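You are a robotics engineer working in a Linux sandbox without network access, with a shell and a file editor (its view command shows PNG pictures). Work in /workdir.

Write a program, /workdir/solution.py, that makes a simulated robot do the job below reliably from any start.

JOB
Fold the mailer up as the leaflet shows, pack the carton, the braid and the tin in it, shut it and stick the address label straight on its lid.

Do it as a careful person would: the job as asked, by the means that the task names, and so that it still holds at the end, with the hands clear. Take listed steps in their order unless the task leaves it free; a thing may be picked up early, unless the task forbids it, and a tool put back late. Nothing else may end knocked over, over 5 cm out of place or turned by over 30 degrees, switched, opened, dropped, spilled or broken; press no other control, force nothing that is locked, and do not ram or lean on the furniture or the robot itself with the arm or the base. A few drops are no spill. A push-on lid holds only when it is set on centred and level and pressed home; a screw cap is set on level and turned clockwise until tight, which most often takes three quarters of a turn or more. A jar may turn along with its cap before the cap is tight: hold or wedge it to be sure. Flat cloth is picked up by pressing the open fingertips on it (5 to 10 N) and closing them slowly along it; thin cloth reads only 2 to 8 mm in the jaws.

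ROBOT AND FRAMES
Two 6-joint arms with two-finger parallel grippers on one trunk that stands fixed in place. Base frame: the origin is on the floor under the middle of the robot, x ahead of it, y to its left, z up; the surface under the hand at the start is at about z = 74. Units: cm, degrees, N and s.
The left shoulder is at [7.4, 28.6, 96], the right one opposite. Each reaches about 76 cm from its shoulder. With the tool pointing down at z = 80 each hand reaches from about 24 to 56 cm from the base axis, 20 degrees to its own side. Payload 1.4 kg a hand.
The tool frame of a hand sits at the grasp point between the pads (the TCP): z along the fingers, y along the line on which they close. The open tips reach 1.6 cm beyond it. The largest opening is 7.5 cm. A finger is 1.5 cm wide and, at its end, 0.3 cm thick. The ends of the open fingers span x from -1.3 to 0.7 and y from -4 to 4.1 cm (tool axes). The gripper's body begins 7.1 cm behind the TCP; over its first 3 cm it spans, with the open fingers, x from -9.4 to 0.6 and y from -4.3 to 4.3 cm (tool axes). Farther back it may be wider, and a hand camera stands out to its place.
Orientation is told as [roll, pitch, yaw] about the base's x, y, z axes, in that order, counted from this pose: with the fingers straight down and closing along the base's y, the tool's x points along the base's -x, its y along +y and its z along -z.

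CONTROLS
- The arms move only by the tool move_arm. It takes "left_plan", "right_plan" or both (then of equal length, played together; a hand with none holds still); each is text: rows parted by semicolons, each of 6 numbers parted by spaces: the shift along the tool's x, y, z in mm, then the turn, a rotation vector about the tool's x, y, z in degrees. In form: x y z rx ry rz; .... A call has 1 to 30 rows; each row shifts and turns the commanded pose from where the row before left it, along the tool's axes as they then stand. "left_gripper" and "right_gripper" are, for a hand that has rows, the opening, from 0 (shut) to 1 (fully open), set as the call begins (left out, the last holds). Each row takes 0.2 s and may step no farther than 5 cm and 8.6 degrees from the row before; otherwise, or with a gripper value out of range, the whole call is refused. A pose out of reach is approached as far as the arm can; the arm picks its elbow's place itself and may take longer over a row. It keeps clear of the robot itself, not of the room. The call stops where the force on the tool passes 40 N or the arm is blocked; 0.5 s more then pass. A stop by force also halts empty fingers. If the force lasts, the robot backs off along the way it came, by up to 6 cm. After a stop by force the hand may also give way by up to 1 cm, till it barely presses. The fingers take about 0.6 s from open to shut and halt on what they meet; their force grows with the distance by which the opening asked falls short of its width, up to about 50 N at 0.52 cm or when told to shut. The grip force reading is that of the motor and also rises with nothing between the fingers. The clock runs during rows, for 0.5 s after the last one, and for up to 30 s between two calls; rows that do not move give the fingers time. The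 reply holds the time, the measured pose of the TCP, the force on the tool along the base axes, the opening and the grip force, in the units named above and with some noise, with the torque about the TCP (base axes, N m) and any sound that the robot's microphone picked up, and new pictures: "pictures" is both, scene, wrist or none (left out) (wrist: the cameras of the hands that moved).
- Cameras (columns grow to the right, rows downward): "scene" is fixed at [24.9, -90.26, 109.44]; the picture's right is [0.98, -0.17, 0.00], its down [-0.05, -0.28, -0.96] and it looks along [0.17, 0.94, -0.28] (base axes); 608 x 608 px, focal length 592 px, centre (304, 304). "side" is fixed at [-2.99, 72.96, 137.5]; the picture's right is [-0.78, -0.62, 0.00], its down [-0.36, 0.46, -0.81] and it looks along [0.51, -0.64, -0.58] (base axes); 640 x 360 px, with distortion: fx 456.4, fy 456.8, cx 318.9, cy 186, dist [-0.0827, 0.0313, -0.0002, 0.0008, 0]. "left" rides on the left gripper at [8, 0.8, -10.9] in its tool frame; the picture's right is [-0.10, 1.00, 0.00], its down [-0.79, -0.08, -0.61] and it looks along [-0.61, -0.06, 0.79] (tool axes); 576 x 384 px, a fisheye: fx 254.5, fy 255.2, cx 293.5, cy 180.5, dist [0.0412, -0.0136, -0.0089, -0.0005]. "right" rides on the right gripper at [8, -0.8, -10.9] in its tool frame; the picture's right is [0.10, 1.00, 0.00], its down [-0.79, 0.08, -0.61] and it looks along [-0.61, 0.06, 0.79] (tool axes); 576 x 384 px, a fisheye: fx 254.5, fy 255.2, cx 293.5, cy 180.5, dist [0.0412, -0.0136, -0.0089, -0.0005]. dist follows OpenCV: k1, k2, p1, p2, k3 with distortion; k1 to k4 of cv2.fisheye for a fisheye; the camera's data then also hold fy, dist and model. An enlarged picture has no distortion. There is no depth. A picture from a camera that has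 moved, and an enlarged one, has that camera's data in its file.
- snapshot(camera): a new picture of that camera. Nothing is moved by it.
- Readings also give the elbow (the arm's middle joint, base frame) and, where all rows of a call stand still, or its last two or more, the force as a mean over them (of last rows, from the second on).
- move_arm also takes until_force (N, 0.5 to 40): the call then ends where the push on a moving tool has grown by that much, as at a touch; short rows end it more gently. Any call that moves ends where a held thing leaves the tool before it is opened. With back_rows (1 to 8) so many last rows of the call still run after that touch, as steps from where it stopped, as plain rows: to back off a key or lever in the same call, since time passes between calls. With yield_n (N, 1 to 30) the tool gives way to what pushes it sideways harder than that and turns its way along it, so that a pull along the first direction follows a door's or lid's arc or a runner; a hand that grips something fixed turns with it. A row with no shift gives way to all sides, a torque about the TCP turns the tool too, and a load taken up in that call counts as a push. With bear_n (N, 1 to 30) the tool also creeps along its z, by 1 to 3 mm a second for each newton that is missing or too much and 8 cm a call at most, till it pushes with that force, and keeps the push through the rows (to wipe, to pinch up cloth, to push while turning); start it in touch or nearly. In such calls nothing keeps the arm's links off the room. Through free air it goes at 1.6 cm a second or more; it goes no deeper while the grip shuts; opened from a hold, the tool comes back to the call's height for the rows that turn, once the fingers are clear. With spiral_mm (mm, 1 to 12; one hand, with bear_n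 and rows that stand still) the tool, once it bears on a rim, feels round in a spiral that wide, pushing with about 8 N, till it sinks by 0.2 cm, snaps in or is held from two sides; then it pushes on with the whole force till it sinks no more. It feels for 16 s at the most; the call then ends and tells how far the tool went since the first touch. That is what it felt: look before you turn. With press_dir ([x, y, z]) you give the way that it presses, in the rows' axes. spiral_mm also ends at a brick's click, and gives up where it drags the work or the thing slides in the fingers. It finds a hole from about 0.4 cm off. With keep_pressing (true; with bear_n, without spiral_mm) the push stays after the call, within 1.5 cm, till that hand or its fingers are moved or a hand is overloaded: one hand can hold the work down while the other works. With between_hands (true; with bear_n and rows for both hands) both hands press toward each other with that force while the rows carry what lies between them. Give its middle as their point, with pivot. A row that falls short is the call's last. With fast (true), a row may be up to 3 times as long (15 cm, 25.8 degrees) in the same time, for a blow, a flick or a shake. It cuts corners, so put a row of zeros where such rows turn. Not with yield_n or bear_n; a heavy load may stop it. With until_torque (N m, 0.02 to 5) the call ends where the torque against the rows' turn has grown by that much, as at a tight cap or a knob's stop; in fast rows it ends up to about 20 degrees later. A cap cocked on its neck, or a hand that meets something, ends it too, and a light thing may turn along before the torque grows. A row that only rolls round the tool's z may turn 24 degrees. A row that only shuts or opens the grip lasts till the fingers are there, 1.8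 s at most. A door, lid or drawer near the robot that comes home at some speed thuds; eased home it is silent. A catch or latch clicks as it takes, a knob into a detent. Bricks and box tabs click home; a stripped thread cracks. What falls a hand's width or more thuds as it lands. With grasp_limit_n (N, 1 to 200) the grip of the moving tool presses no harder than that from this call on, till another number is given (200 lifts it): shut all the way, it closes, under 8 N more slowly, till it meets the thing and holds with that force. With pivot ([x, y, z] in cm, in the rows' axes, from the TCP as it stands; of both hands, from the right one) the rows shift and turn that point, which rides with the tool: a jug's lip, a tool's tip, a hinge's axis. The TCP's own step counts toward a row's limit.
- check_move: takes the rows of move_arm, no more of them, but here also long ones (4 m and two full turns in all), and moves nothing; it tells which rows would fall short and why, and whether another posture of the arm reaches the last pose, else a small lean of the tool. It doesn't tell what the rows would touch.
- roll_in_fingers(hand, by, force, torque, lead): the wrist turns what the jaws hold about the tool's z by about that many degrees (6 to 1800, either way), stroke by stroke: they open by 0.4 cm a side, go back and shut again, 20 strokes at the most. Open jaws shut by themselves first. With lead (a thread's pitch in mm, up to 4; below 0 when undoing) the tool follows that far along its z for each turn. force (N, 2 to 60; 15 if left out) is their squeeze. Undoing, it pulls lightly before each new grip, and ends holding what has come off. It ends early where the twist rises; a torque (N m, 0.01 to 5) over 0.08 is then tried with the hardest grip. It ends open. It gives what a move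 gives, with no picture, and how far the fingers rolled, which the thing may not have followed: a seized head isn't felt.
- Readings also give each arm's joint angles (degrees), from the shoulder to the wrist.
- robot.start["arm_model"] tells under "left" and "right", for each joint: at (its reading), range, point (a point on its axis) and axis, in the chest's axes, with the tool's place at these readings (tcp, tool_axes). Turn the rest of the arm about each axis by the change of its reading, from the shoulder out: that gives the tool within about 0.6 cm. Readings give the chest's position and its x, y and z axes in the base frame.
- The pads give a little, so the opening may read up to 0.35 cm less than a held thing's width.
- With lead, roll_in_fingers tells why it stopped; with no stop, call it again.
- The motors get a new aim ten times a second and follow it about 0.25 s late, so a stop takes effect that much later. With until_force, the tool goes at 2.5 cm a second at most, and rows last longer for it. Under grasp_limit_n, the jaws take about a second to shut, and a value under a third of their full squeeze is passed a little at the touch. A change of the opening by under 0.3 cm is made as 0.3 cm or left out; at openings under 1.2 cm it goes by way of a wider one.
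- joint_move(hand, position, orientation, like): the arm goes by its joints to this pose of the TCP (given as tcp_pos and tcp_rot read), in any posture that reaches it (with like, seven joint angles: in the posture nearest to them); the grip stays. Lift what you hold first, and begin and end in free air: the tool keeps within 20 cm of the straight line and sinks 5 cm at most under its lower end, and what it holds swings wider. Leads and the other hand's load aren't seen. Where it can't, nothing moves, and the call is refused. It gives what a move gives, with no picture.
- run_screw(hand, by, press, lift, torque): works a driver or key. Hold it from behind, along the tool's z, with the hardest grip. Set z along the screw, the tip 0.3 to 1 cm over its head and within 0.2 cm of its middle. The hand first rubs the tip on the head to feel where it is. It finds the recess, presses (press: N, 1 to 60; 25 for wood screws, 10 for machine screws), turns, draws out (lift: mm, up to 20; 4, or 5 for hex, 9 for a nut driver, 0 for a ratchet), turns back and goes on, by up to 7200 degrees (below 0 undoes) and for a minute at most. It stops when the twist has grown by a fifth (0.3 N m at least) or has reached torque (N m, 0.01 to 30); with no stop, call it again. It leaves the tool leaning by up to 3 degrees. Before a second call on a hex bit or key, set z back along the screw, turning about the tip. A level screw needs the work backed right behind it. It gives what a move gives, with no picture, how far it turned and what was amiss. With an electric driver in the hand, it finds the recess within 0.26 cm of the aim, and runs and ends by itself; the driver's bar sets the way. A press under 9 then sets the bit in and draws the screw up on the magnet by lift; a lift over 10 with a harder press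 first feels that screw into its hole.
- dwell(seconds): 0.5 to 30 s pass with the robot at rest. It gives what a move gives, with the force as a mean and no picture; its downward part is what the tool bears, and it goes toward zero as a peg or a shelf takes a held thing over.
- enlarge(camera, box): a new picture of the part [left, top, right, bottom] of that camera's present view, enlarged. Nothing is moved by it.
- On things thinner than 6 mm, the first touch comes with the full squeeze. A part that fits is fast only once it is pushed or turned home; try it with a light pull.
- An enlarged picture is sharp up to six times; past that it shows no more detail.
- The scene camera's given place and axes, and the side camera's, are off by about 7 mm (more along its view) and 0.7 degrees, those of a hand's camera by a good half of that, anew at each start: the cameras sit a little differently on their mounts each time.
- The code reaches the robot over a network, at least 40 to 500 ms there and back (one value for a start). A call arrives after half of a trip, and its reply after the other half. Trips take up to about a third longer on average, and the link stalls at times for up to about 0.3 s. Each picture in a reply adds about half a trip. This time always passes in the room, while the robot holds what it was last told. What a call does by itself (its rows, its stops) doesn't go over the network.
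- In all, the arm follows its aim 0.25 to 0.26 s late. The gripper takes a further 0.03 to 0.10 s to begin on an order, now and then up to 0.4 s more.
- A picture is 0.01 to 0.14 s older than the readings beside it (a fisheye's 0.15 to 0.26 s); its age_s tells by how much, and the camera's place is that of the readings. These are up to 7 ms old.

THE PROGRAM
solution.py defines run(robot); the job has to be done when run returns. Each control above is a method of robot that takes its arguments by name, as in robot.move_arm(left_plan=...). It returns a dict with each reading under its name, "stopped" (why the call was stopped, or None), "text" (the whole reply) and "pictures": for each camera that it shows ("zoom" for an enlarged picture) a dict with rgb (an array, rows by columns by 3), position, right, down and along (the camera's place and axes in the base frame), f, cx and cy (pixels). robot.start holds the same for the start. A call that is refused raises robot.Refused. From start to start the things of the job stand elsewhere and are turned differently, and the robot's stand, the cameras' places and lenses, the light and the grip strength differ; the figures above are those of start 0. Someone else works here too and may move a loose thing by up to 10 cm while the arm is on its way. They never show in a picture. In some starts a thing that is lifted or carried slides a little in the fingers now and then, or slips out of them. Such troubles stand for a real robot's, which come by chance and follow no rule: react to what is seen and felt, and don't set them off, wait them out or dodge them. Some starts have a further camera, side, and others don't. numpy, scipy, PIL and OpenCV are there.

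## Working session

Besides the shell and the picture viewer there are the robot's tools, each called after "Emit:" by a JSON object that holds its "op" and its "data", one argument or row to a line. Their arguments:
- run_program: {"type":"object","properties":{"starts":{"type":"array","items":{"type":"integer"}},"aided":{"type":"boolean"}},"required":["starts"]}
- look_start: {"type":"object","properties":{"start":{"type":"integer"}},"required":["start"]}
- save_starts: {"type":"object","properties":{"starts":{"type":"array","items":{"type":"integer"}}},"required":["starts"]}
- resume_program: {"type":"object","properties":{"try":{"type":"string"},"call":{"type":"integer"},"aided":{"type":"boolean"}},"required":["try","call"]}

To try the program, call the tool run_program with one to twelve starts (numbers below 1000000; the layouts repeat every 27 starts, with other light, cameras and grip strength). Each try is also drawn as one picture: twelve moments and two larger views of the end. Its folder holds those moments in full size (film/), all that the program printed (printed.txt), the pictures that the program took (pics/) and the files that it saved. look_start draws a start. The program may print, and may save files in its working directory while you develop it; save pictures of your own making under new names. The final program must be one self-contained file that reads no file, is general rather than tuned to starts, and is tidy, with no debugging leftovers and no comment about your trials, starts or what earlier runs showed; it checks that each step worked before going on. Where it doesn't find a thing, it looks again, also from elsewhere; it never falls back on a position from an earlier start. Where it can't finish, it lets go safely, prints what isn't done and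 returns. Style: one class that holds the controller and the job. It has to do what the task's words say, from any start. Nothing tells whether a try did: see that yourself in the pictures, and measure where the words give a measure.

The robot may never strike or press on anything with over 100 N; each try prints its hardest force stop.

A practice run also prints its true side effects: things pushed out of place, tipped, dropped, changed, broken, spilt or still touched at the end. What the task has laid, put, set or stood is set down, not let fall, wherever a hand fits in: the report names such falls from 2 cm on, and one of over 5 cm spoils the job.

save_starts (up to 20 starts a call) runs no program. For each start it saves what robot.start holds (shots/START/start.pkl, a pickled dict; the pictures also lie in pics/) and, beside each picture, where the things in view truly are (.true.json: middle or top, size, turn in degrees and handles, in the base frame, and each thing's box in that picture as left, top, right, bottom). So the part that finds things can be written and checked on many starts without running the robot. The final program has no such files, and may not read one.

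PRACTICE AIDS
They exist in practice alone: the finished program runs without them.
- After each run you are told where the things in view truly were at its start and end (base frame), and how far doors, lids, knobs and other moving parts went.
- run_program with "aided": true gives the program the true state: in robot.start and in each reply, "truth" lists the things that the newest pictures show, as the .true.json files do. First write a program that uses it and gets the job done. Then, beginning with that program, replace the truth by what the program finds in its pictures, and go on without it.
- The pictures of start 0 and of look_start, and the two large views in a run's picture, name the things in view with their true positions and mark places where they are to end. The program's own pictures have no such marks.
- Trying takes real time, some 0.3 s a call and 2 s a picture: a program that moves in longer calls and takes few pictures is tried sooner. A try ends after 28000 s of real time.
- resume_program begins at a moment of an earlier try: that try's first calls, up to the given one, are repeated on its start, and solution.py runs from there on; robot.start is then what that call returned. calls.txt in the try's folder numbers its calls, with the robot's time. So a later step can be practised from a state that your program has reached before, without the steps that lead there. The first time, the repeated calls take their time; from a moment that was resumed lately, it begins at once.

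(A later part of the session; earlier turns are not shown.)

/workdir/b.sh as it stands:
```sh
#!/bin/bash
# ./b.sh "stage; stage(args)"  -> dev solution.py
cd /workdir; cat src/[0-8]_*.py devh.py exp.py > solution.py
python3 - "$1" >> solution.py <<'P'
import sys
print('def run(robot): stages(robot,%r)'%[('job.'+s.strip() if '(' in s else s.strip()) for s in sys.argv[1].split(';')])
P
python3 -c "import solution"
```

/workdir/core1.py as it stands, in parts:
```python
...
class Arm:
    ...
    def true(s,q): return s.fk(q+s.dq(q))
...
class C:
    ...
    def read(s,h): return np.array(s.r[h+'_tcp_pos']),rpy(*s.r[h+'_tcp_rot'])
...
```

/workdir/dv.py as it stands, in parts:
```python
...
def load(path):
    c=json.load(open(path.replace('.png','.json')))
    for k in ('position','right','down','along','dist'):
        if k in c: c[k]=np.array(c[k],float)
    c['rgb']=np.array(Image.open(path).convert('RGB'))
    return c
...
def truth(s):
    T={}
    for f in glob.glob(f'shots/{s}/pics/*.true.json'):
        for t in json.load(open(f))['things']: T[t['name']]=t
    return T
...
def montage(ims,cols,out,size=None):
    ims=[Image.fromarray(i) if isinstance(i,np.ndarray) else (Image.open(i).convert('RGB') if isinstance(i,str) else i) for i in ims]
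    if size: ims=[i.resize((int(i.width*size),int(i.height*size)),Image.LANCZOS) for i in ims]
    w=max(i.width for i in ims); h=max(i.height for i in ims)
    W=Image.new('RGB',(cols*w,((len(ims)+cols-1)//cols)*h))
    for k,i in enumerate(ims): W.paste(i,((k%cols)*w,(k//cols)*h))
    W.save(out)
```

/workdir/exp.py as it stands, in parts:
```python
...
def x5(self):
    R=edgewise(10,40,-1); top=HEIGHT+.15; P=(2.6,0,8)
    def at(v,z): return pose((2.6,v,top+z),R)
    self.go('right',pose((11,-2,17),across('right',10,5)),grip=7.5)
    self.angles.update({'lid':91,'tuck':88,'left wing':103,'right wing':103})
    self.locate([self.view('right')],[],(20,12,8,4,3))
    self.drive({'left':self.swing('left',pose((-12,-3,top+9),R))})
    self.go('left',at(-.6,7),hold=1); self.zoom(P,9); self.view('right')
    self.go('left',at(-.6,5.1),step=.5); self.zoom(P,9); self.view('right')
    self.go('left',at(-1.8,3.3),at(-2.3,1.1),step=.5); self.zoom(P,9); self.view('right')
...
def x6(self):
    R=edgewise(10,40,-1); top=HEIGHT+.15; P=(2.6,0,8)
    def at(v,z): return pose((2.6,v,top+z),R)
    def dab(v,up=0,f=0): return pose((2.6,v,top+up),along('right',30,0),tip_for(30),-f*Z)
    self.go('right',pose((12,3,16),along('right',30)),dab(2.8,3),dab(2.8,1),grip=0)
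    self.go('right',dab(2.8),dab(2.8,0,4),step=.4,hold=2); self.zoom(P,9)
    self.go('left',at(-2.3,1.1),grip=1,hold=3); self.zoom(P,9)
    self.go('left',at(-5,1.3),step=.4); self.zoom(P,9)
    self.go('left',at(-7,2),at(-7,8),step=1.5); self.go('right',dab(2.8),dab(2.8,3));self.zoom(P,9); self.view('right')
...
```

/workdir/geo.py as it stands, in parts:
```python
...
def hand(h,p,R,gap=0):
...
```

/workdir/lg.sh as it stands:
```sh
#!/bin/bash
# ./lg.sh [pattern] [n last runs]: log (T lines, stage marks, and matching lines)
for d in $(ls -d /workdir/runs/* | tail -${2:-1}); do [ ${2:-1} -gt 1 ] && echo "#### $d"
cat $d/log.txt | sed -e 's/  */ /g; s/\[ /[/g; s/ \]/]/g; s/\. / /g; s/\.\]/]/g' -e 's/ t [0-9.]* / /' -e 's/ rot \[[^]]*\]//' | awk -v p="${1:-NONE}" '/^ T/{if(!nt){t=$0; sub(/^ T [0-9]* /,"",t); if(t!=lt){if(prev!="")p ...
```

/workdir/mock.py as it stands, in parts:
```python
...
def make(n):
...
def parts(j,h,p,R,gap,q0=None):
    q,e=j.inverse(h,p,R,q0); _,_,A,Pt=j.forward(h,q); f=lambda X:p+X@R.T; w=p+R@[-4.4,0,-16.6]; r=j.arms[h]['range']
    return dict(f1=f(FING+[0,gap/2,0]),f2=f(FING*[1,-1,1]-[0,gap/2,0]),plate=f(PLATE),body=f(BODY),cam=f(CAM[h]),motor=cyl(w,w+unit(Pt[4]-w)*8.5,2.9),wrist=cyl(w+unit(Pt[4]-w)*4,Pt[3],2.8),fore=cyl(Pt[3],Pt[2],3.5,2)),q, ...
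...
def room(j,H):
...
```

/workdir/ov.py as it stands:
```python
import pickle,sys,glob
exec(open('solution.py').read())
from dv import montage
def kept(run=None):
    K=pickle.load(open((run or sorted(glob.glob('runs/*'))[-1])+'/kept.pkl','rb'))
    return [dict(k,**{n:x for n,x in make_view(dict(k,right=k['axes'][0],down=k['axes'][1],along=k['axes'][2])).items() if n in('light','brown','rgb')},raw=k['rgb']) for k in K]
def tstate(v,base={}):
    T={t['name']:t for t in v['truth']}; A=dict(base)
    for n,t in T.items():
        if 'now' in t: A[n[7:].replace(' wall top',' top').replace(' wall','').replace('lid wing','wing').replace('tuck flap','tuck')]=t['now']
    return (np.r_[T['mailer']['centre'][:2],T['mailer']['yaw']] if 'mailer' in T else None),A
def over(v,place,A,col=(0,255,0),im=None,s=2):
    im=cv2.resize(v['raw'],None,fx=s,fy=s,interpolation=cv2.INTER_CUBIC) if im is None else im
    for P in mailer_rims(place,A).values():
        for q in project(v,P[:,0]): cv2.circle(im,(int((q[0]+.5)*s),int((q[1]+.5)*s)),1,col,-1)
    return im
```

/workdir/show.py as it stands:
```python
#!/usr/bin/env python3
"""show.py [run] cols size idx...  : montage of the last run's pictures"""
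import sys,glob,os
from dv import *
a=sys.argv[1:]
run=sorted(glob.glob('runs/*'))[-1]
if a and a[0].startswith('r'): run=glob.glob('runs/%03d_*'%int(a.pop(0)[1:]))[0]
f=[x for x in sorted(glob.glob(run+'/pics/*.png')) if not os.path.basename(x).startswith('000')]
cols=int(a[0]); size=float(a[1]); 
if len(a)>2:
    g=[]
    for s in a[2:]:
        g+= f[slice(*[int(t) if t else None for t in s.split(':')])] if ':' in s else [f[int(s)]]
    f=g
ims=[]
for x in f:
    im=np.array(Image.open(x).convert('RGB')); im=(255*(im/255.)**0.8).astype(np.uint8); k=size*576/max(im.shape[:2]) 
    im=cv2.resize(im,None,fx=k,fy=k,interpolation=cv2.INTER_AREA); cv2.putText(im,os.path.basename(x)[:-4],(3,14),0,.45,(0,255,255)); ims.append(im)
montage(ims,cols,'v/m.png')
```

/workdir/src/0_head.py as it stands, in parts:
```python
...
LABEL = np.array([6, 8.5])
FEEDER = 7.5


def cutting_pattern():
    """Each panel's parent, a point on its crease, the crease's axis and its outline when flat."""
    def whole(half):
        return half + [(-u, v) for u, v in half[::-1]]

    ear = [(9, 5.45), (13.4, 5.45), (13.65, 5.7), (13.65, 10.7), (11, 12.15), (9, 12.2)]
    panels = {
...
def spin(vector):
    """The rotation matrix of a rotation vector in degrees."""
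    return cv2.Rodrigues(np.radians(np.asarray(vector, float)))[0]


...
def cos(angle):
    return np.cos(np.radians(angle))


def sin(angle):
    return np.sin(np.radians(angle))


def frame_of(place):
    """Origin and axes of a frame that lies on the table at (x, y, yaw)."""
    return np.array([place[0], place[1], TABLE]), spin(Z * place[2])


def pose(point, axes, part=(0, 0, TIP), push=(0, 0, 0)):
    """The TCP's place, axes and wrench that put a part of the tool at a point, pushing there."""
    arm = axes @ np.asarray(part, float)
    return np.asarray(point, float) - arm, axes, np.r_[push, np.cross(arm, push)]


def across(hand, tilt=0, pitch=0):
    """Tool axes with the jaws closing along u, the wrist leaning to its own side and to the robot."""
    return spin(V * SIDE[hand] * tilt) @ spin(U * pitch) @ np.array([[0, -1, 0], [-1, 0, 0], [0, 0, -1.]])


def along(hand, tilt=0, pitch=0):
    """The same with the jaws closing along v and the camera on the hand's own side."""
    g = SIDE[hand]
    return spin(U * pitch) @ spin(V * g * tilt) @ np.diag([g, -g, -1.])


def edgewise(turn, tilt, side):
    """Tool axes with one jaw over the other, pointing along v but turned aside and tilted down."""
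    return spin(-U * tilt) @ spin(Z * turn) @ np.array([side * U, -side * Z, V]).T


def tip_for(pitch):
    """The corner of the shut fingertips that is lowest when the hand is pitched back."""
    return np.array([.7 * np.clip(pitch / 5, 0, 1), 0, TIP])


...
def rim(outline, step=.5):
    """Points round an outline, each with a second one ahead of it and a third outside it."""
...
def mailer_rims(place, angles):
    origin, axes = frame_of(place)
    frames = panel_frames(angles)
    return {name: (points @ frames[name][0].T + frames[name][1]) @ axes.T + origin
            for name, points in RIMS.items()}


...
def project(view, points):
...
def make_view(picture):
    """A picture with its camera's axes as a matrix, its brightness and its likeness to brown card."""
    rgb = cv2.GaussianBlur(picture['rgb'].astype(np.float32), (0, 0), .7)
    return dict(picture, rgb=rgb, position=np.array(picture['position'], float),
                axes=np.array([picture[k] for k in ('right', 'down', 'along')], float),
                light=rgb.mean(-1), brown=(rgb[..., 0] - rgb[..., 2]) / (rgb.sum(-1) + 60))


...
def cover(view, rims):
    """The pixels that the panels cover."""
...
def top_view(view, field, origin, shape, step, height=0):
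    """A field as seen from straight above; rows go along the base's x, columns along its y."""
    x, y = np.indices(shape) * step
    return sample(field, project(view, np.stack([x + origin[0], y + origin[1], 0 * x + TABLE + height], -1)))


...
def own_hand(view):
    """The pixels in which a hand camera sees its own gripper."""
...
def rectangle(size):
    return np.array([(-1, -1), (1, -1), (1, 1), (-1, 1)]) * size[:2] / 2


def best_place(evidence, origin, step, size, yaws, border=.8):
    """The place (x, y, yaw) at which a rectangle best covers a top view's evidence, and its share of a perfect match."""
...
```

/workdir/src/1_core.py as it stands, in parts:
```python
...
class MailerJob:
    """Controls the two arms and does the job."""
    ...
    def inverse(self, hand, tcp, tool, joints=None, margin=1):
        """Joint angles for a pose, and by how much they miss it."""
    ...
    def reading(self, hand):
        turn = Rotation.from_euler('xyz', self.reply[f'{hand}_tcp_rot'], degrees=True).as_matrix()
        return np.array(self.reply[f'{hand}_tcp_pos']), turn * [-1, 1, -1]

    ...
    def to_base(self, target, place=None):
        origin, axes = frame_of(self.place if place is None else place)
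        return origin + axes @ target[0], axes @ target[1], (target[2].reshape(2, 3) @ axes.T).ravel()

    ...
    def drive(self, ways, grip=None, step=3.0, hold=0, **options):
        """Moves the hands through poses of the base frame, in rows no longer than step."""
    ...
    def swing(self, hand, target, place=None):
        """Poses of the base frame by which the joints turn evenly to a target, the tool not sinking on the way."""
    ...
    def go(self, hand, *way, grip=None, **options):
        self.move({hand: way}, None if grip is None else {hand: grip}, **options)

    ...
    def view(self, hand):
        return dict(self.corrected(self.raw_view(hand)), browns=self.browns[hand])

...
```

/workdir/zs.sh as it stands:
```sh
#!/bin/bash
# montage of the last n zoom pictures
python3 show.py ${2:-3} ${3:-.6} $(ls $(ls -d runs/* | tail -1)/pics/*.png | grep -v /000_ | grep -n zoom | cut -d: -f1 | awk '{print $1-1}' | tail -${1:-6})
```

```bash
cd /workdir; NT=1 ./lg.sh . | cut -c1-200; ./zs.sh 10 5 .6
```

```text
== x4 from call 262 real 0
263 l aim [-41.76 -6.03 12.6] err [0.07 -0.22 -0.4] F [0 3 0] g 3.02 0.1 
264 l aim [-42.05 -5.62 7.6] err [0.06 -0.38 -0.34] F [0 -2 3] g 3.02 0.1 
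265 l aim [-44.1 -2.78 7.6] err [-0.06 -0.32 -0.4] F [1 -3 2] g 3.02 0.0 
267 l aim [-44.06 -2.89 8.56] err [-0.2 0.16 0.01] F [3 -1 3] g 0.03 58.3 
269 l aim [-44.06 -2.89 10.56] err [-0.07 -0.17 -0.23] F [0 1 -2] g 0.03 57.8 
270 l aim [-44.06 -2.89 16.56] err [0.1 -0.06 -0.42] F [0 -1 -3] g 0.03 58.6 
== x5 from call 272 real 23
273 r aim [11 -2 17] err [0.36 -0.06 0.15] F [1 -5 -2] g 7.51 0.0 
== loc 0.99 [39.73 -1.39 -83.86] {}
275 l aim [-12 -3 16.61] err [0.1 -0.3 -0.36] F [-3 0 1] g 0.03 58.5 
276 l aim [2.6 -0.6 14.61] err [-5.92 -1.27 0.48] F [-7 -1 0] g 0.03 58.0 leftrm can: row 4 (row 4: the arm would meet the other arm; short by 2.9 cm and 0.0 
ERR Trouble('a move was cut short: out of reach') x5:1304 go:612 move:599 drive:1224 drive:575
== end at call 277 real 37
```

View /workdir/v/m.png

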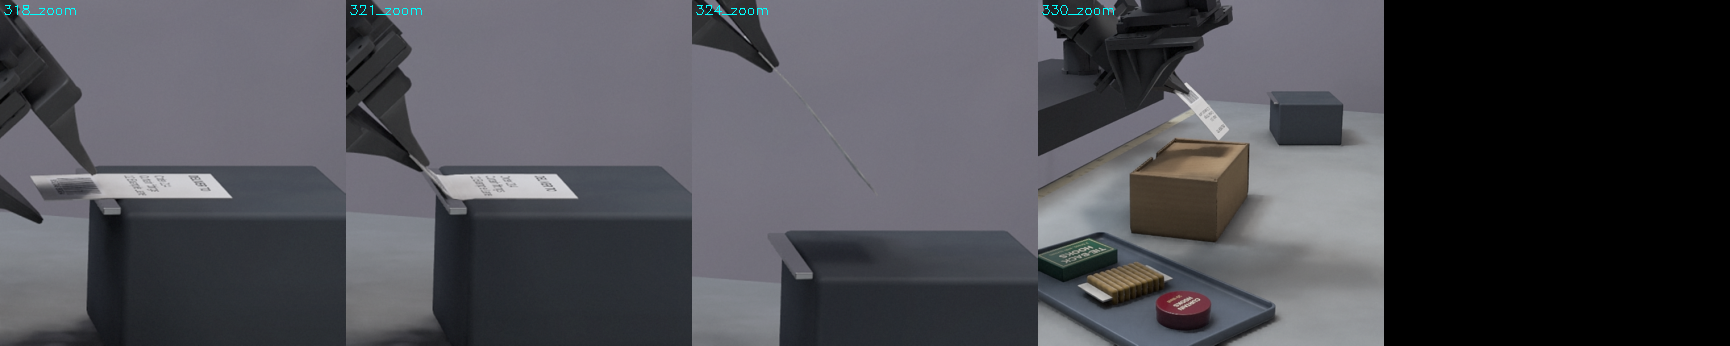

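```bash
cd /workdir; python3 - <<'E'
p='/workdir/exp.py'; s=open(p).read()
s=s.replace("""    self.drive({'left':self.swing('left',pose((-12,-3,top+9),R))})
""","""    self.go('right',pose((13,3,12),along('right',40)))
    self.drive({'left':self.swing('left',pose((-12,-3,top+9),R))})
""").replace("pose((12,3,16),along('right',30)),dab(2.8,3)","dab(2.8,3)").replace("along('right',30,0),tip_for(30)","along('right',40,-8),tip_for(30)")
open(p,'w').write(s)
E
./b.sh "$(cat stages.txt); x3; x4; x5; x6"
```

```text
(no output)
```

Emit:
{"op": "resume_program", "data": {
  "try": "067_start2",
  "call": 272,
  "aided": true
}}

```text
start 2: the program ran to its end; ended at 593 s after 26 calls; force stops 0; side effects: none; picture: runs/068_start2/film.png
truly, at the start (base frame, cm): mailer middle [39.3, 2.9, 74.1], turned -25.0 degrees; carton middle [33.9, -24.0, 75.2], turned -113.0 degrees; mailer inside top [39.5, 3.2, 74.3], turned -25.0 degrees; braid middle [41.3, -27.5, 75.2], turned -120.0 degrees; tin middle [48.8, -31.1, 75.2], turned -108.0 degrees; address label middle [38.7, 43.0, 81.5], turned -68.0 degrees; mailer left outer wall middle [27.6, 8.4, 74.1], turned to -0.0 degrees (shut 90.0, open 0.0); mailer left wall top middle [24.0, 10.2, 74.1], turned to 0.0 degrees (shut 90.0, open 0.0); mailer left inner wall middle [20.4, 11.8, 74.1], turned to 0.0 degrees (shut 90.0, open 0.0); mailer left front ear middle [25.4, -0.1, 74.1], turned to -0.0 degrees (shut 90.0, open 0.0); mailer left back ear middle [32.8, 15.5, 74.1], turned to 0.0 degrees (shut 90.0, open 0.0); mailer front wall middle [35.5, -5.0, 74.1], turned to 0.0 degrees (shut 90.0, open 0.0); mailer back wall middle [43.1, 10.8, 74.1], turned to -0.0 degrees (shut 90.0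, open 0.0); mailer left lid wing middle [36.9, 23.2, 74.1], turned to 0.0 degrees (shut 90.0, open 0.0); mailer lid middle [46.8, 18.6, 74.1], turned to -0.0 degrees (shut 90.0, open 0.0); order tray middle [41.3, -27.5, 74.6], turned -116.0 degrees
truly, at the end (base frame, cm): mailer middle [38.9, -2.0, 74.1], turned -84.0 degrees; carton middle [33.9, -24.0, 75.2], turned -113.0 degrees; braid middle [41.3, -27.5, 75.2], turned -120.0 degrees; tin middle [48.8, -31.1, 75.2], turned -108.0 degrees; address label middle [39.2, -4.2, 81.6], turned -84.0 degrees; mailer lid middle [38.9, -2.0, 81.2], turned to 91.5 degrees (shut 90.0, open 0.0); mailer right wall top middle [39.8, -10.9, 81.5], turned to 85.9 degrees (shut 90.0, open 0.0); mailer right lid wing middle [39.9, -9.5, 78.6], turned to 103.1 degrees (shut 90.0, open 0.0); mailer back wall middle [43.9, -1.5, 77.8], turned to 91.0 degrees (shut 90.0, open 0.0); mailer right inner wall middle [39.7, -10.6, 77.9], turned to 93.6 degrees (shut 90.0, open 0.0); mailer right outer wall middle [39.8, -11.3, 77.8], turned to 89.6 degrees (shut 90.0, open 0.0); mailer tuck flap middle [34.0, -2.5, 77.7], turned to 88.1 degrees (shut 90.0, open 0.0); mailer front wall middle [33.7, -2.5, 77.8], turned to 89.3 degrees (shut 90.0, open 0.0); mailer left wall top middle [37.9, 7.0, 81.5], turned to 85.0 degrees (shut 90.0, open 0.0); mailer left inner wall middle [38.0, 6.6, 77.9], turned to 94.4 degrees (shut 90.0, open 0.0); mailer left outer wall middle [37.9, 7.3, 77.8], turned to 89.6 degrees (shut 90.0, open 0.0)
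truly, parts that move: mailer left outer wall turns from 90 (shut) to 0 (open) degrees: -0 at the start, -0 to 89.6 on the way, 89.6 at the end; mailer left wall top turns from 90 (shut) to 0 (open) degrees: 0 at the start, 0 to 85 on the way, 85 at the end; mailer left inner wall turns from 90 (shut) to 0 (open) degrees: 0 at the start, 0 to 94.4 on the way, 94.4 at the end; mailer left front ear turns from 90 (shut) to 0 (open) degrees: -0 at the start, -0 to 89.5 on the way, 89.5 at the end; mailer left back ear turns from 90 (shut) to 0 (open) degrees: 0 at the start, 0 to 0 on the way, 0 at the end; mailer front wall turns from 90 (shut) to 0 (open) degrees: 0 at the start, 0 to 89.3 on the way, 89.3 at the end; mailer back wall turns from 90 (shut) to 0 (open) degrees: -0 at the start, -0 to 91 on the way, 91 at the end; mailer left lid wing turns from 90 (shut) to 0 (open) degrees: 0 at the start, 0 to 0 on the way, 0 at the end
```

```bash
cd /workdir; NT=1 ./lg.sh . | cut -c1-200; ./zs.sh 7 4 .7
```

```text
== x5 from call 272 real 0
273 r aim [11 -2 17] err [0.31 -0.06 0.15] F [-2 2 1] g 7.51 0.0 
== loc 0.99 [39.77 -1.39 -83.94] {}
275 r aim [13 3 12] err [0.16 -0.07 0.01] F [-1 -7 0] g 7.51 0.0 
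276 l aim [-12 -3 16.61] err [0.19 -0.27 -0.19] F [-4 -1 -1] g 0.03 58.2 
277 l aim [2.6 -0.6 14.61] err [-0.27 -0.13 -0.16] F [-8 -1 -0] g 0.03 57.8 
280 l aim [2.6 -0.6 12.71] err [-0.14 -0.35 -0.24] F [-5 1 2] g 0.03 57.9 
283 l aim [2.6 -2.3 8.71] err [0 -0.36 -0.21] F [-1 1 1] g 0.03 58.3 
== x6 from call 286 real 42
287 r aim [2.06 2.86 9.06] err [0.26 -0.11 0.21] F [0 1 2] g 0.0 41.8 
288 r aim [2.06 2.86 8.06] err [0.26 -0.18 -0.24] F [-0 5 6] g 0.0 41.4 
290 l aim [2.6 -2.3 8.71] err [0.01 -0.36 -0.4] F [2 1 0] g 1.04 0.0 
292 l aim [2.6 -5 8.91] err [0.03 -0.44 -0.41] F [-2 0 -2] g 1.04 0.1 
294 l aim [2.6 -7 15.61] err [-0.16 -0.22 -0.41] F [-1 0 -3] g 1.04 0.0 
295 r aim [2.06 2.86 11.06] err [0.1 0.12 -0.19] F [-0 0 -3] g 0.0 41.6 
== end at call 298 real 81
```

View /workdir/v/m.png

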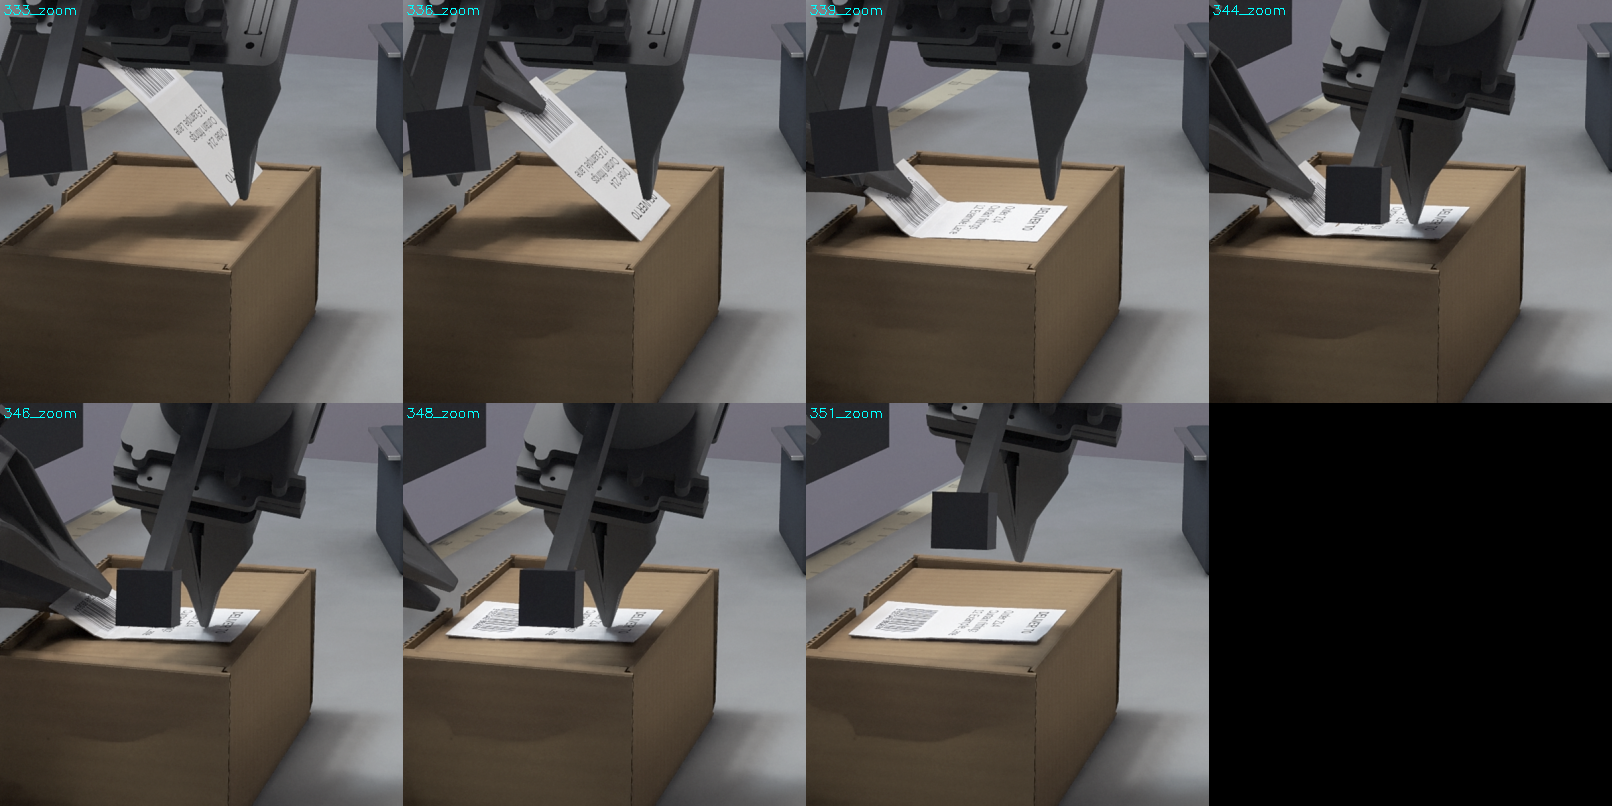

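```bash
cd /workdir
export OMP_NUM_THREADS=1 OPENBLAS_NUM_THREADS=1; cat > t.py <<'E'
from mock import *
from multiprocessing import Pool
def ok(j,h,place,tips,R):
    for tip in tips:
        p,Rb,_=j.to_base(pose(np.array(tip),R),place)
        q,e=j.inverse(h,p,Rb,None,4)
        if e>.1: return '-'
        P,q,m=parts(j,h,p,Rb,6.5,q)
        for w,d,n in room(j,{h:(P,q,m)}):
            if w=='beam' and d<.5: return 'b'
    return 'o'
def one(n):
    j=make(n); out='%2d'%n
    for k in ('carton','braid'):
        t=j.T[k]; out+=f"  {k[0]} {t['centre'][0]:.0f},{t['centre'][1]:.0f} {t['yaw']%180:3.0f} "
        for yaw in (t['yaw']%180-90,t['yaw']%180+90):
            for tilt in (0,10):
                c=np.array(t['centre'][:2]); s=np.sign((np.array([6,-30])-c)@spin(Z*yaw)[:2,0])
                out+=''.join(ok(j,'right',(*c,yaw),[(0,(p-32)*.16,1),(0,(p-32)*.16,5)],across('right',s*tilt,p)) for p in (22,34,46))+' '
            out+='| '
    return out
for o in Pool(2).map(one,range(27)): print(o)
E
python3 t.py
```

```text
 0  c 38,-37 138 --- --- | ooo ooo |   b 44,-31 131 --- --- | ooo ooo | 
 1  c 59,-36  93 --- oo- | ooo ooo |   b 50,-36  86 ooo ooo | ooo ooo | 
 2  c 34,-24  67 ooo ooo | --- --- |   b 41,-28  60 ooo ooo | --- --- | 
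 3  c 28,-33  98 --- --- | ooo ooo |   b 37,-33  91 oo- oo- | ooo ooo | 
 4  c 46,-29  83 ooo ooo | oo- oo- |   b 54,-31  76 ooo ooo | oo- o-- | 
 5  c 48,-29 177 --- --- | ooo ooo |   b 47,-37 170 --- --- | ooo ooo | 
 6  c 37,-30  94 ooo oo- | ooo ooo |   b 45,-30  87 ooo ooo | ooo ooo | 
 7  c 43,-32  92 ooo oo- | ooo ooo |   b 34,-32  85 ooo ooo | ooo oo- | 
 8  c 43,-43  92 --- --- | ooo ooo |   b 51,-43  85 oo- oo- | ooo ooo | 
 9  c 48,-42  94 --- --- | ooo ooo |   b 40,-42  87 --- --- | ooo ooo | 
10  c 46,-24  84 ooo ooo | o-- o-- |   b 54,-25  77 ooo ooo | --- --- | 
11  c 36,-42  90 --- --- | ooo ooo |   b 44,-43  83 oo- o-- | ooo ooo | 
12  c 28,-40  89 --- --- | ooo ooo |   b 36,-41  82 o-- o-- | ooo ooo | 
13  c 35,-37  79 ooo oo- | ooo ooo |   b 43,-39  72 ooo ooo | ooo oo- | 
14  c 45,-42 158 --- --- | ooo ooo |   b 48,-34 151 --- --- | ooo ooo | 
15  c 59,-29  96 --- ooo | ooo ooo |   b 50,-29  89 ooo ooo | ooo ooo | 
16  c 60,-40  98 --- --- | ooo ooo |   b 52,-41  91 o-- o-- | ooo ooo | 
17  c 45,-36  57 ooo ooo | --- --- |   b 52,-41  50 ooo ooo | --- --- | 
18  c 37,-24  91 ooo ooo | o-- o-- |   b 45,-24  84 ooo ooo | o-- o-- | 
19  c 39,-39  64 ooo ooo | oo- o-- |   b 46,-43  57 ooo ooo | o-- o-- | 
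20  c 40,-35  89 oo- oo- | ooo ooo |   b 48,-36  82 ooo ooo | ooo ooo | 
21  c 32,-26  95 ooo ooo | oo- oo- |   b 40,-26  88 ooo ooo | oo- o-- | 
22  c 45,-44  72 ooo ooo | ooo ooo |   b 53,-47  65 ooo ooo | oo- ooo | 
23  c 40,-26  97 ooo ooo | ooo ooo |   b 49,-25  90 ooo ooo | ooo oo- | 
24  c 52,-28 109 o-- --- | ooo ooo |   b 44,-30 102 o-- o-- | ooo ooo | 
25  c 37,-24  67 ooo ooo | --- --- |   b 44,-28  60 ooo ooo | --- --- | 
26  c 31,-42  86 --- --- | ooo ooo |   b 39,-43  79 oo- o-- | ooo ooo | 
```

```bash
cd /workdir; cat > t.py <<'E'
from dv import *
ims=[];S={k:[] for k in('carton','braid','tin','tray','card')}
for s in range(27):
    T=truth(s)
    for cam in ('scene','right'):
        c=load(f'shots/{s}/pics/000_{cam}.png'); J={t['name']:t for t in json.load(open(f'shots/{s}/pics/000_{cam}.true.json'))['things']}
        for k in ('carton','braid','tin'):
            if k in J:
                l,t,r,b=J[k]['box']; w,h=r-l,b-t; P=c['rgb'][max(0,t+h//4):b-h//4+1,max(0,l+w//4):r-w//4+1].reshape(-1,3).astype(float)
                if len(P)<4: continue
                sat=np.ptp(P,axis=1)/P.max(1).clip(1); m=np.median(P[sat>=np.median(sat)],0)
                S[k].append((cam,*cv2.cvtColor(np.float32(m[None,None]/255),cv2.COLOR_RGB2HSV)[0,0]))
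        if cam=='scene' and all(k in J for k in('carton','tin')):
            B=np.array([J[k]['box'] for k in('carton','tin')]); x,y=(B[:,[0,2]].mean(),B[:,[1,3]].mean()); ims.append(c['rgb'][int(y)-55:int(y)+55,max(0,int(x)-90):int(x)+90])
for k in ('carton','braid','tin'):
    for cam in('scene','right'):
        a=np.array([x[1:] for x in S[k] if x[0]==cam]); a[:,0]=(a[:,0]+60)%360-60; print(k,cam,len(a),np.round(np.percentile(a,[0,10,50,90,100],axis=0).T,2).tolist())
montage(ims,7,'v/m.png')
E
python3 t.py
```

```text
Traceback (most recent call last):
  File "/workdir/t.py", line 9, in <module>
    l,t,r,b=J[k]['box']; w,h=r-l,b-t; P=c['rgb'][max(0,t+h//4):b-h//4+1,max(0,l+w//4):r-w//4+1].reshape(-1,3).astype(float)
            ~~~~^^^^^^^
KeyError: 'box'
```

View /workdir/v/m.png

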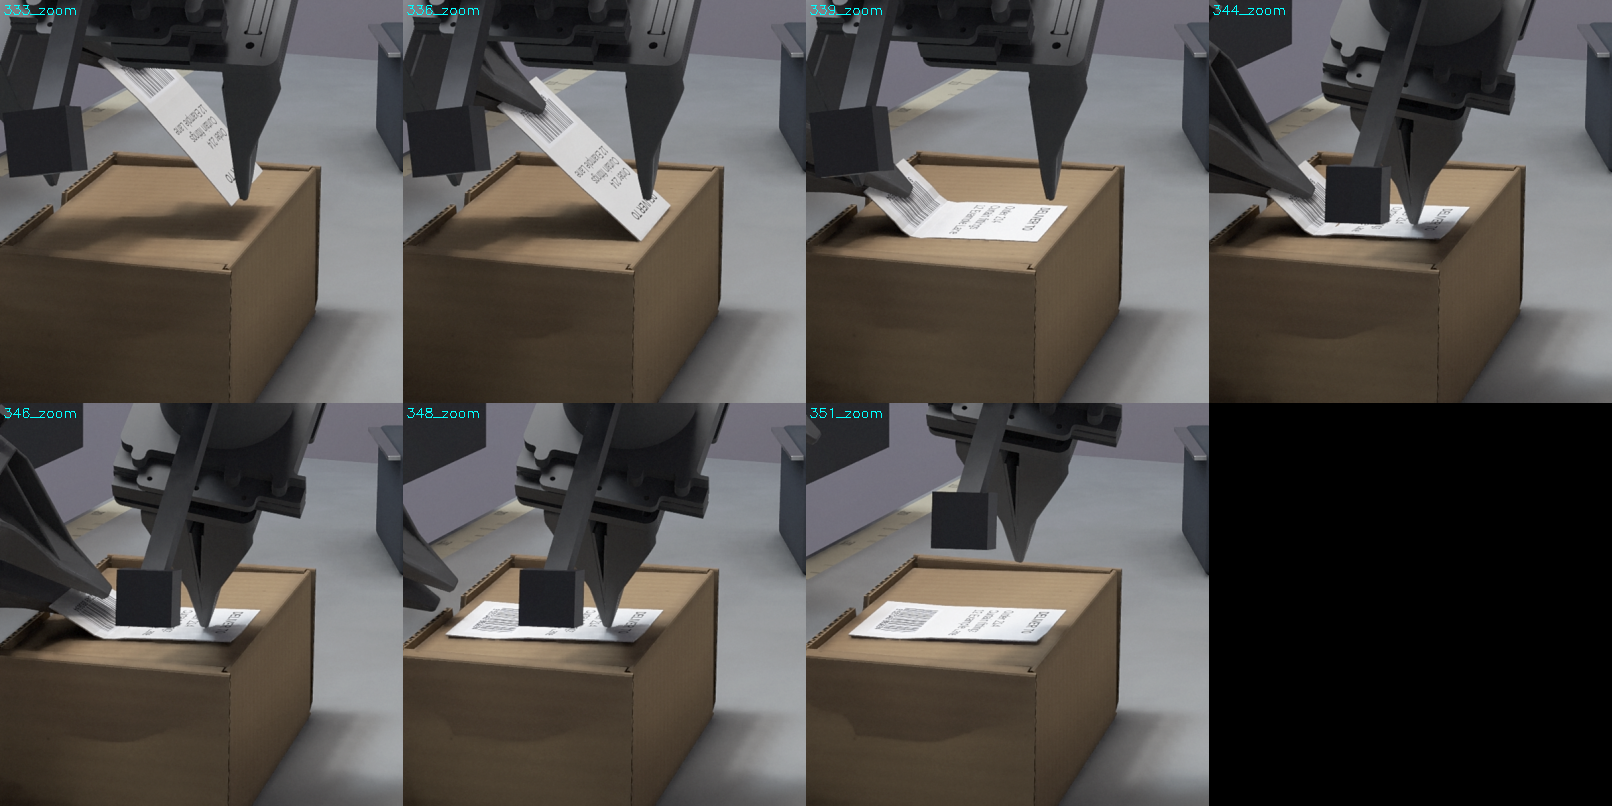

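```bash
cd /workdir; sed -i "s/\['things'\]}/['things'] if 'box' in t}/" t.py; python3 t.py
```

```text
carton scene 26 [[110.45, 139.89, 155.07, 164.81, 172.5], [0.32, 0.35, 0.46, 0.49, 0.53], [0.06, 0.13, 0.28, 0.35, 0.42]]
carton right 25 [[129.23, 133.57, 150.0, 161.27, 169.57], [0.28, 0.33, 0.4, 0.47, 0.49], [0.12, 0.22, 0.34, 0.44, 0.45]]
braid scene 27 [[32.5, 33.79, 36.4, 40.24, 48.57], [0.25, 0.51, 0.58, 0.65, 0.7], [0.2, 0.26, 0.44, 0.5, 0.6]]
braid right 25 [[-60.0, 34.14, 36.46, 38.56, 40.54], [0.01, 0.45, 0.55, 0.61, 0.64], [0.26, 0.33, 0.53, 0.68, 0.76]]
tin scene 27 [[-18.0, -14.16, -8.28, -4.44, 0.0], [0.57, 0.63, 0.72, 0.8, 0.83], [0.09, 0.13, 0.36, 0.42, 0.47]]
tin right 23 [[-13.2, -10.6, -8.57, -6.48, -2.67], [0.46, 0.59, 0.67, 0.74, 0.75], [0.22, 0.27, 0.35, 0.52, 0.65]]
```

View /workdir/v/m.png

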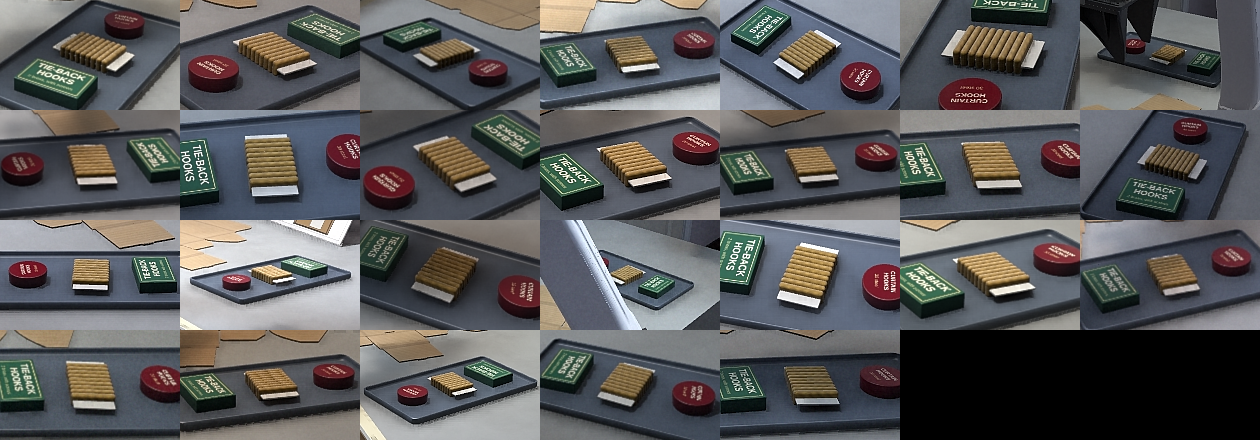

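```bash
cd /workdir; python3 - <<'E'
p='/workdir/src/0_head.py'; s=open(p).read()
s=s.replace("FEEDER = 7.5\n","""FEEDER = 7.5

# The goods: the size of the coloured part, mixes of red, green and blue that are high on it, and how high.
GOODS = {'carton': (np.array([4.8, 7.5]), [(-1, 2, -1)], .1),
         'braid': (np.array([4.8, 6.3]), [(1, 0, -1), (0, 2, -2)], .1),
         'tin': (np.array([5.1, 5.1]), [(1, -2, 1)], .15)}
THICK = 1.6
TRAY = .4
""")
s+='''

def climb(score, steps):
    """The numbers near zero with the best score, found in ever smaller steps."""
    x, best = np.zeros(len(steps)), score(np.zeros(len(steps)))
    for share in (1, 1, .5, .5, .25, .25, .12):
        for step in np.r_[np.diag(steps), -np.diag(steps)] * share:
            while step.any() and (value := score(x + step)) > best:
                x, best = x + step, value
    return x


def good_evidence(view, name):
    """Per pixel +1 for the colour of one of the goods, -1 for any other, and 0 on the camera's own hand."""
    _, mixes, level = GOODS[name]
    value = (view['rgb'] @ np.float32(mixes).T).min(-1) / (view['rgb'].sum(-1) + 30)
    return cv2.morphologyEx(np.clip(2 * value / level - 2, -1, 1), cv2.MORPH_CLOSE, np.ones((7, 7))) * ~own_hand(view)


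def good_cover(view, name, origin, axes, more=0):
    """The pixels that one of the goods covers when the middle of its underside is at the origin."""
    size, turns = GOODS[name][0] + more, np.arange(0, 360, 20)
    outline = rim(np.c_[cos(turns), sin(turns)] * size / 2 if name == 'tin' else rectangle(size), .7)[:, 0]
    pixels = project(view, origin + np.r_[outline, outline + THICK * Z] @ axes.T)
    hull = cv2.convexHull(np.int32(np.clip(pixels, -2000, 2000) * 8))
    return cv2.fillConvexPoly(np.zeros(view['light'].shape, np.uint8), hull, 1, cv2.LINE_8, 3) > 0


def fit_good(view, evidence, name, frame_at, steps):
    """The numbers x for which frame_at(x) best explains the evidence, and how well it does (up to 1)."""
    x = climb(lambda x: evidence[good_cover(view, name, *frame_at(x))].sum(), steps)
    inner, outer = (good_cover(view, name, *frame_at(x), more) for more in (0, 1.5))
    return x, (evidence[inner].sum() - evidence[outer & ~inner].clip(0).sum()) / max(inner.sum(), 50)


def find_good(view, evidence, name, floor=TRAY):
    """The place of one of the goods that lies at this height, and how well it fits."""
    origin, step, yaws = np.array([14, -72]), .4, [0] if name == 'tin' else range(-180, 0, 10)
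    top = np.nan_to_num(top_view(view, evidence, origin, (160, 240), step, floor + THICK * .7), nan=-1)
    place = best_place(top, origin, step, GOODS[name][0], yaws)[0]

    def frame_at(x):
        origin, axes = frame_of(place + x)
        return origin + floor * Z, axes

    x, share = fit_good(view, evidence, name, frame_at, [.4, .4, 0 if name == 'tin' else 5])
    return place + x, share
'''
open(p,'w').write(s)
E
./b.sh "x2"; cat > t.py <<'E'
exec(open('ov.py').read())
from dv import truth,load
v=kept('runs/064_start2')[1]
for k in GOODS:
    t=time.time(); ev=good_evidence(v,k)*(1-cv2.dilate(cover(v,mailer_rims(v['place'],v['angles'])),np.ones((15,15)))); print(k,find_good(v,ev,k),round(time.time()-t,2),[(t['centre'],t['yaw']) for t in v['truth'] if t['name']==k])
for s in range(27):
    st=pickle.load(open(f'shots/{s}/start.pkl','rb')); T=truth(s); j=MailerJob(type('R',(),{'start':st})); v=dict(make_view(st['pictures']['right']),tool=j.reading('right'),gap=7.5); o=f'{s:2d}'
    m=T['mailer']; free=1-cv2.dilate(cover(v,mailer_rims([*m['centre'][:2],m['yaw']],{})),np.ones((35,35)))
    for k in GOODS:
        p,sh=find_good(v,good_evidence(v,k)*free,k); o+=f"  {k[0]} {p[:2]-T[k]['centre'][:2]} {(p[2]-T[k]['yaw'])%180-90 if k!='tin' else 0:4.0f} {sh:.2f}"
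    print(o)
E
python3 t.py
```

```text
carton (array([ 35.2, -23.4, -22.5]), np.float64(0.7521535939183729)) 0.09 [([33.9, -24.0, 75.2], -113.0)]
braid (array([ 42.8 , -26.8 , -23.75]), np.float64(0.6788883202428698)) 0.09 [([41.3, -27.5, 75.2], -120.0)]
tin (array([ 50.5 , -30.35,   0.  ]), np.float64(0.7187505621042786)) 0.05 [([48.8, -31.1, 75.2], -108.0)]
 0  c [0.9 1.4]   -3 0.80  b [1.4  0.95]    2 0.69  t [1.45 0.8 ]    0 0.80
 1  c [-18.6  -0.5]  -83 0.00  b [-26.    5.4]    9 0.20  t [-4.5 -0.8]    0 0.00
 2  c [-0.5  2.8]    2 0.81  b [-0.5  2.7]    0 0.55  t [-9.6 -4.5]    0 0.00
 3  c [-0.5  0.7]    2 0.77  b [-0.3   1.25]    2 0.62  t [-0.5  1.6]    0 0.70
 4  c [-5.1 -5.4]  -78 0.00  b [-32.  16.]  -81 -0.43  t [-23.6  -2.8]    0 0.00
 5  c [-9.5 -8.9]   13 0.00  b [ 0.6 -0.7]    0 0.15  t [ 0.95 -1.2 ]    0 0.79
 6  c [-1.6  0.7]   -3 0.73  b [-1.45  0.05]   -6 0.45  t [-5.7 -1.2]    0 -0.01
 7  c [-1.8  0.3]   -6 0.65  b [-1.8   0.15]    0 0.65  t [-1.65  0.45]    0 0.76
 8  c [-1.5   0.85]    0 0.37  b [-1.75  1.8 ]    0 0.34  t [-2.25  1.55]    0 0.61
 9  c [-0.15  0.4 ]   -4 0.59  b [-0.2  0.1]    7 0.56  t [0.1  0.35]    0 0.75
10  c [-3.9 -9.8]  -74 0.00  b [-30.4  12.3]  -87 -0.41  t [-22.6  -7.7]    0 0.00
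11  c [ 0.  -0.1]    2 0.75  b [0.2 0.4]   -2 0.54  t [-5.3  3.9]    0 0.00
12  c [0.3 1.1]    2 0.67  b [0.5 1.1]    3 0.65  t [0.7  1.25]    0 0.07
13  c [-1.4 -2.2]    5 0.76  b [-1.45 -2.05]    7 0.47  t [-2.15 -0.9 ]    0 0.55
14  c [ 0.1  -1.35]   -6 0.68  b [ -9.7 -26. ]   22 0.00  t [-15.2 -11.1]    0 0.00
15  c [-18.2  -6.7]  -86 0.00  b [-29.4  13.5]  -88 -0.35  t [-3.7 -5.8]    0 0.00
16  c [-19.2  -6.9]  -88 0.00  b [-33.4  17.1]   81 0.44  t [-4.8 -5.8]    0 0.00
17  c [ 0.7 -1.2]    0 0.74  b [ 0.7  -1.85]    4 0.56  t [-8.6 -0.8]    0 0.00
18  c [-1.   2.7]    2 0.79  b [-0.9  3.1]   -2 0.52  t [-13.6  -9.2]    0 0.00
19  c [  0.2 -25.4]  -69 0.00  b [ -7.4 -21.4]  -52 0.00  t [-0.7  4.2]    0 0.63
20  c [ 0.8 -2.4]   72 0.16  b [ 1.7 -2.1]   74 0.30  t [ 3.4 -2.2]    0 0.79
21  c [ 0.7 -0.4]   -2 0.81  b [ 1.35 -0.9 ]   -2 0.40  t [ 1.35 -0.9 ]    0 0.16
22  c [-3.4  0.9]   -3 0.32  b [-3.4  0.7]    0 0.22  t [-4.55  0.15]    0 0.49
23  c [-0.2  0.1]   -7 0.73  b [-19.75   3.65]   25 0.08  t [-21.4  11.5]    0 0.00
24  c [-2.6  3.9]   66 0.00  b [1.5  0.85]    4 0.52  t [1.25 0.  ]    0 0.79
25  c [-1.7   0.15]    4 0.76  b [-1.1  0. ]   20 0.26  t [-9.1 -0.8]    0 0.00
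26  c [-0.6   1.45]    0 0.83  b [-0.7   1.25]   -2 0.58  t [-1.    1.05]    0 0.74
```

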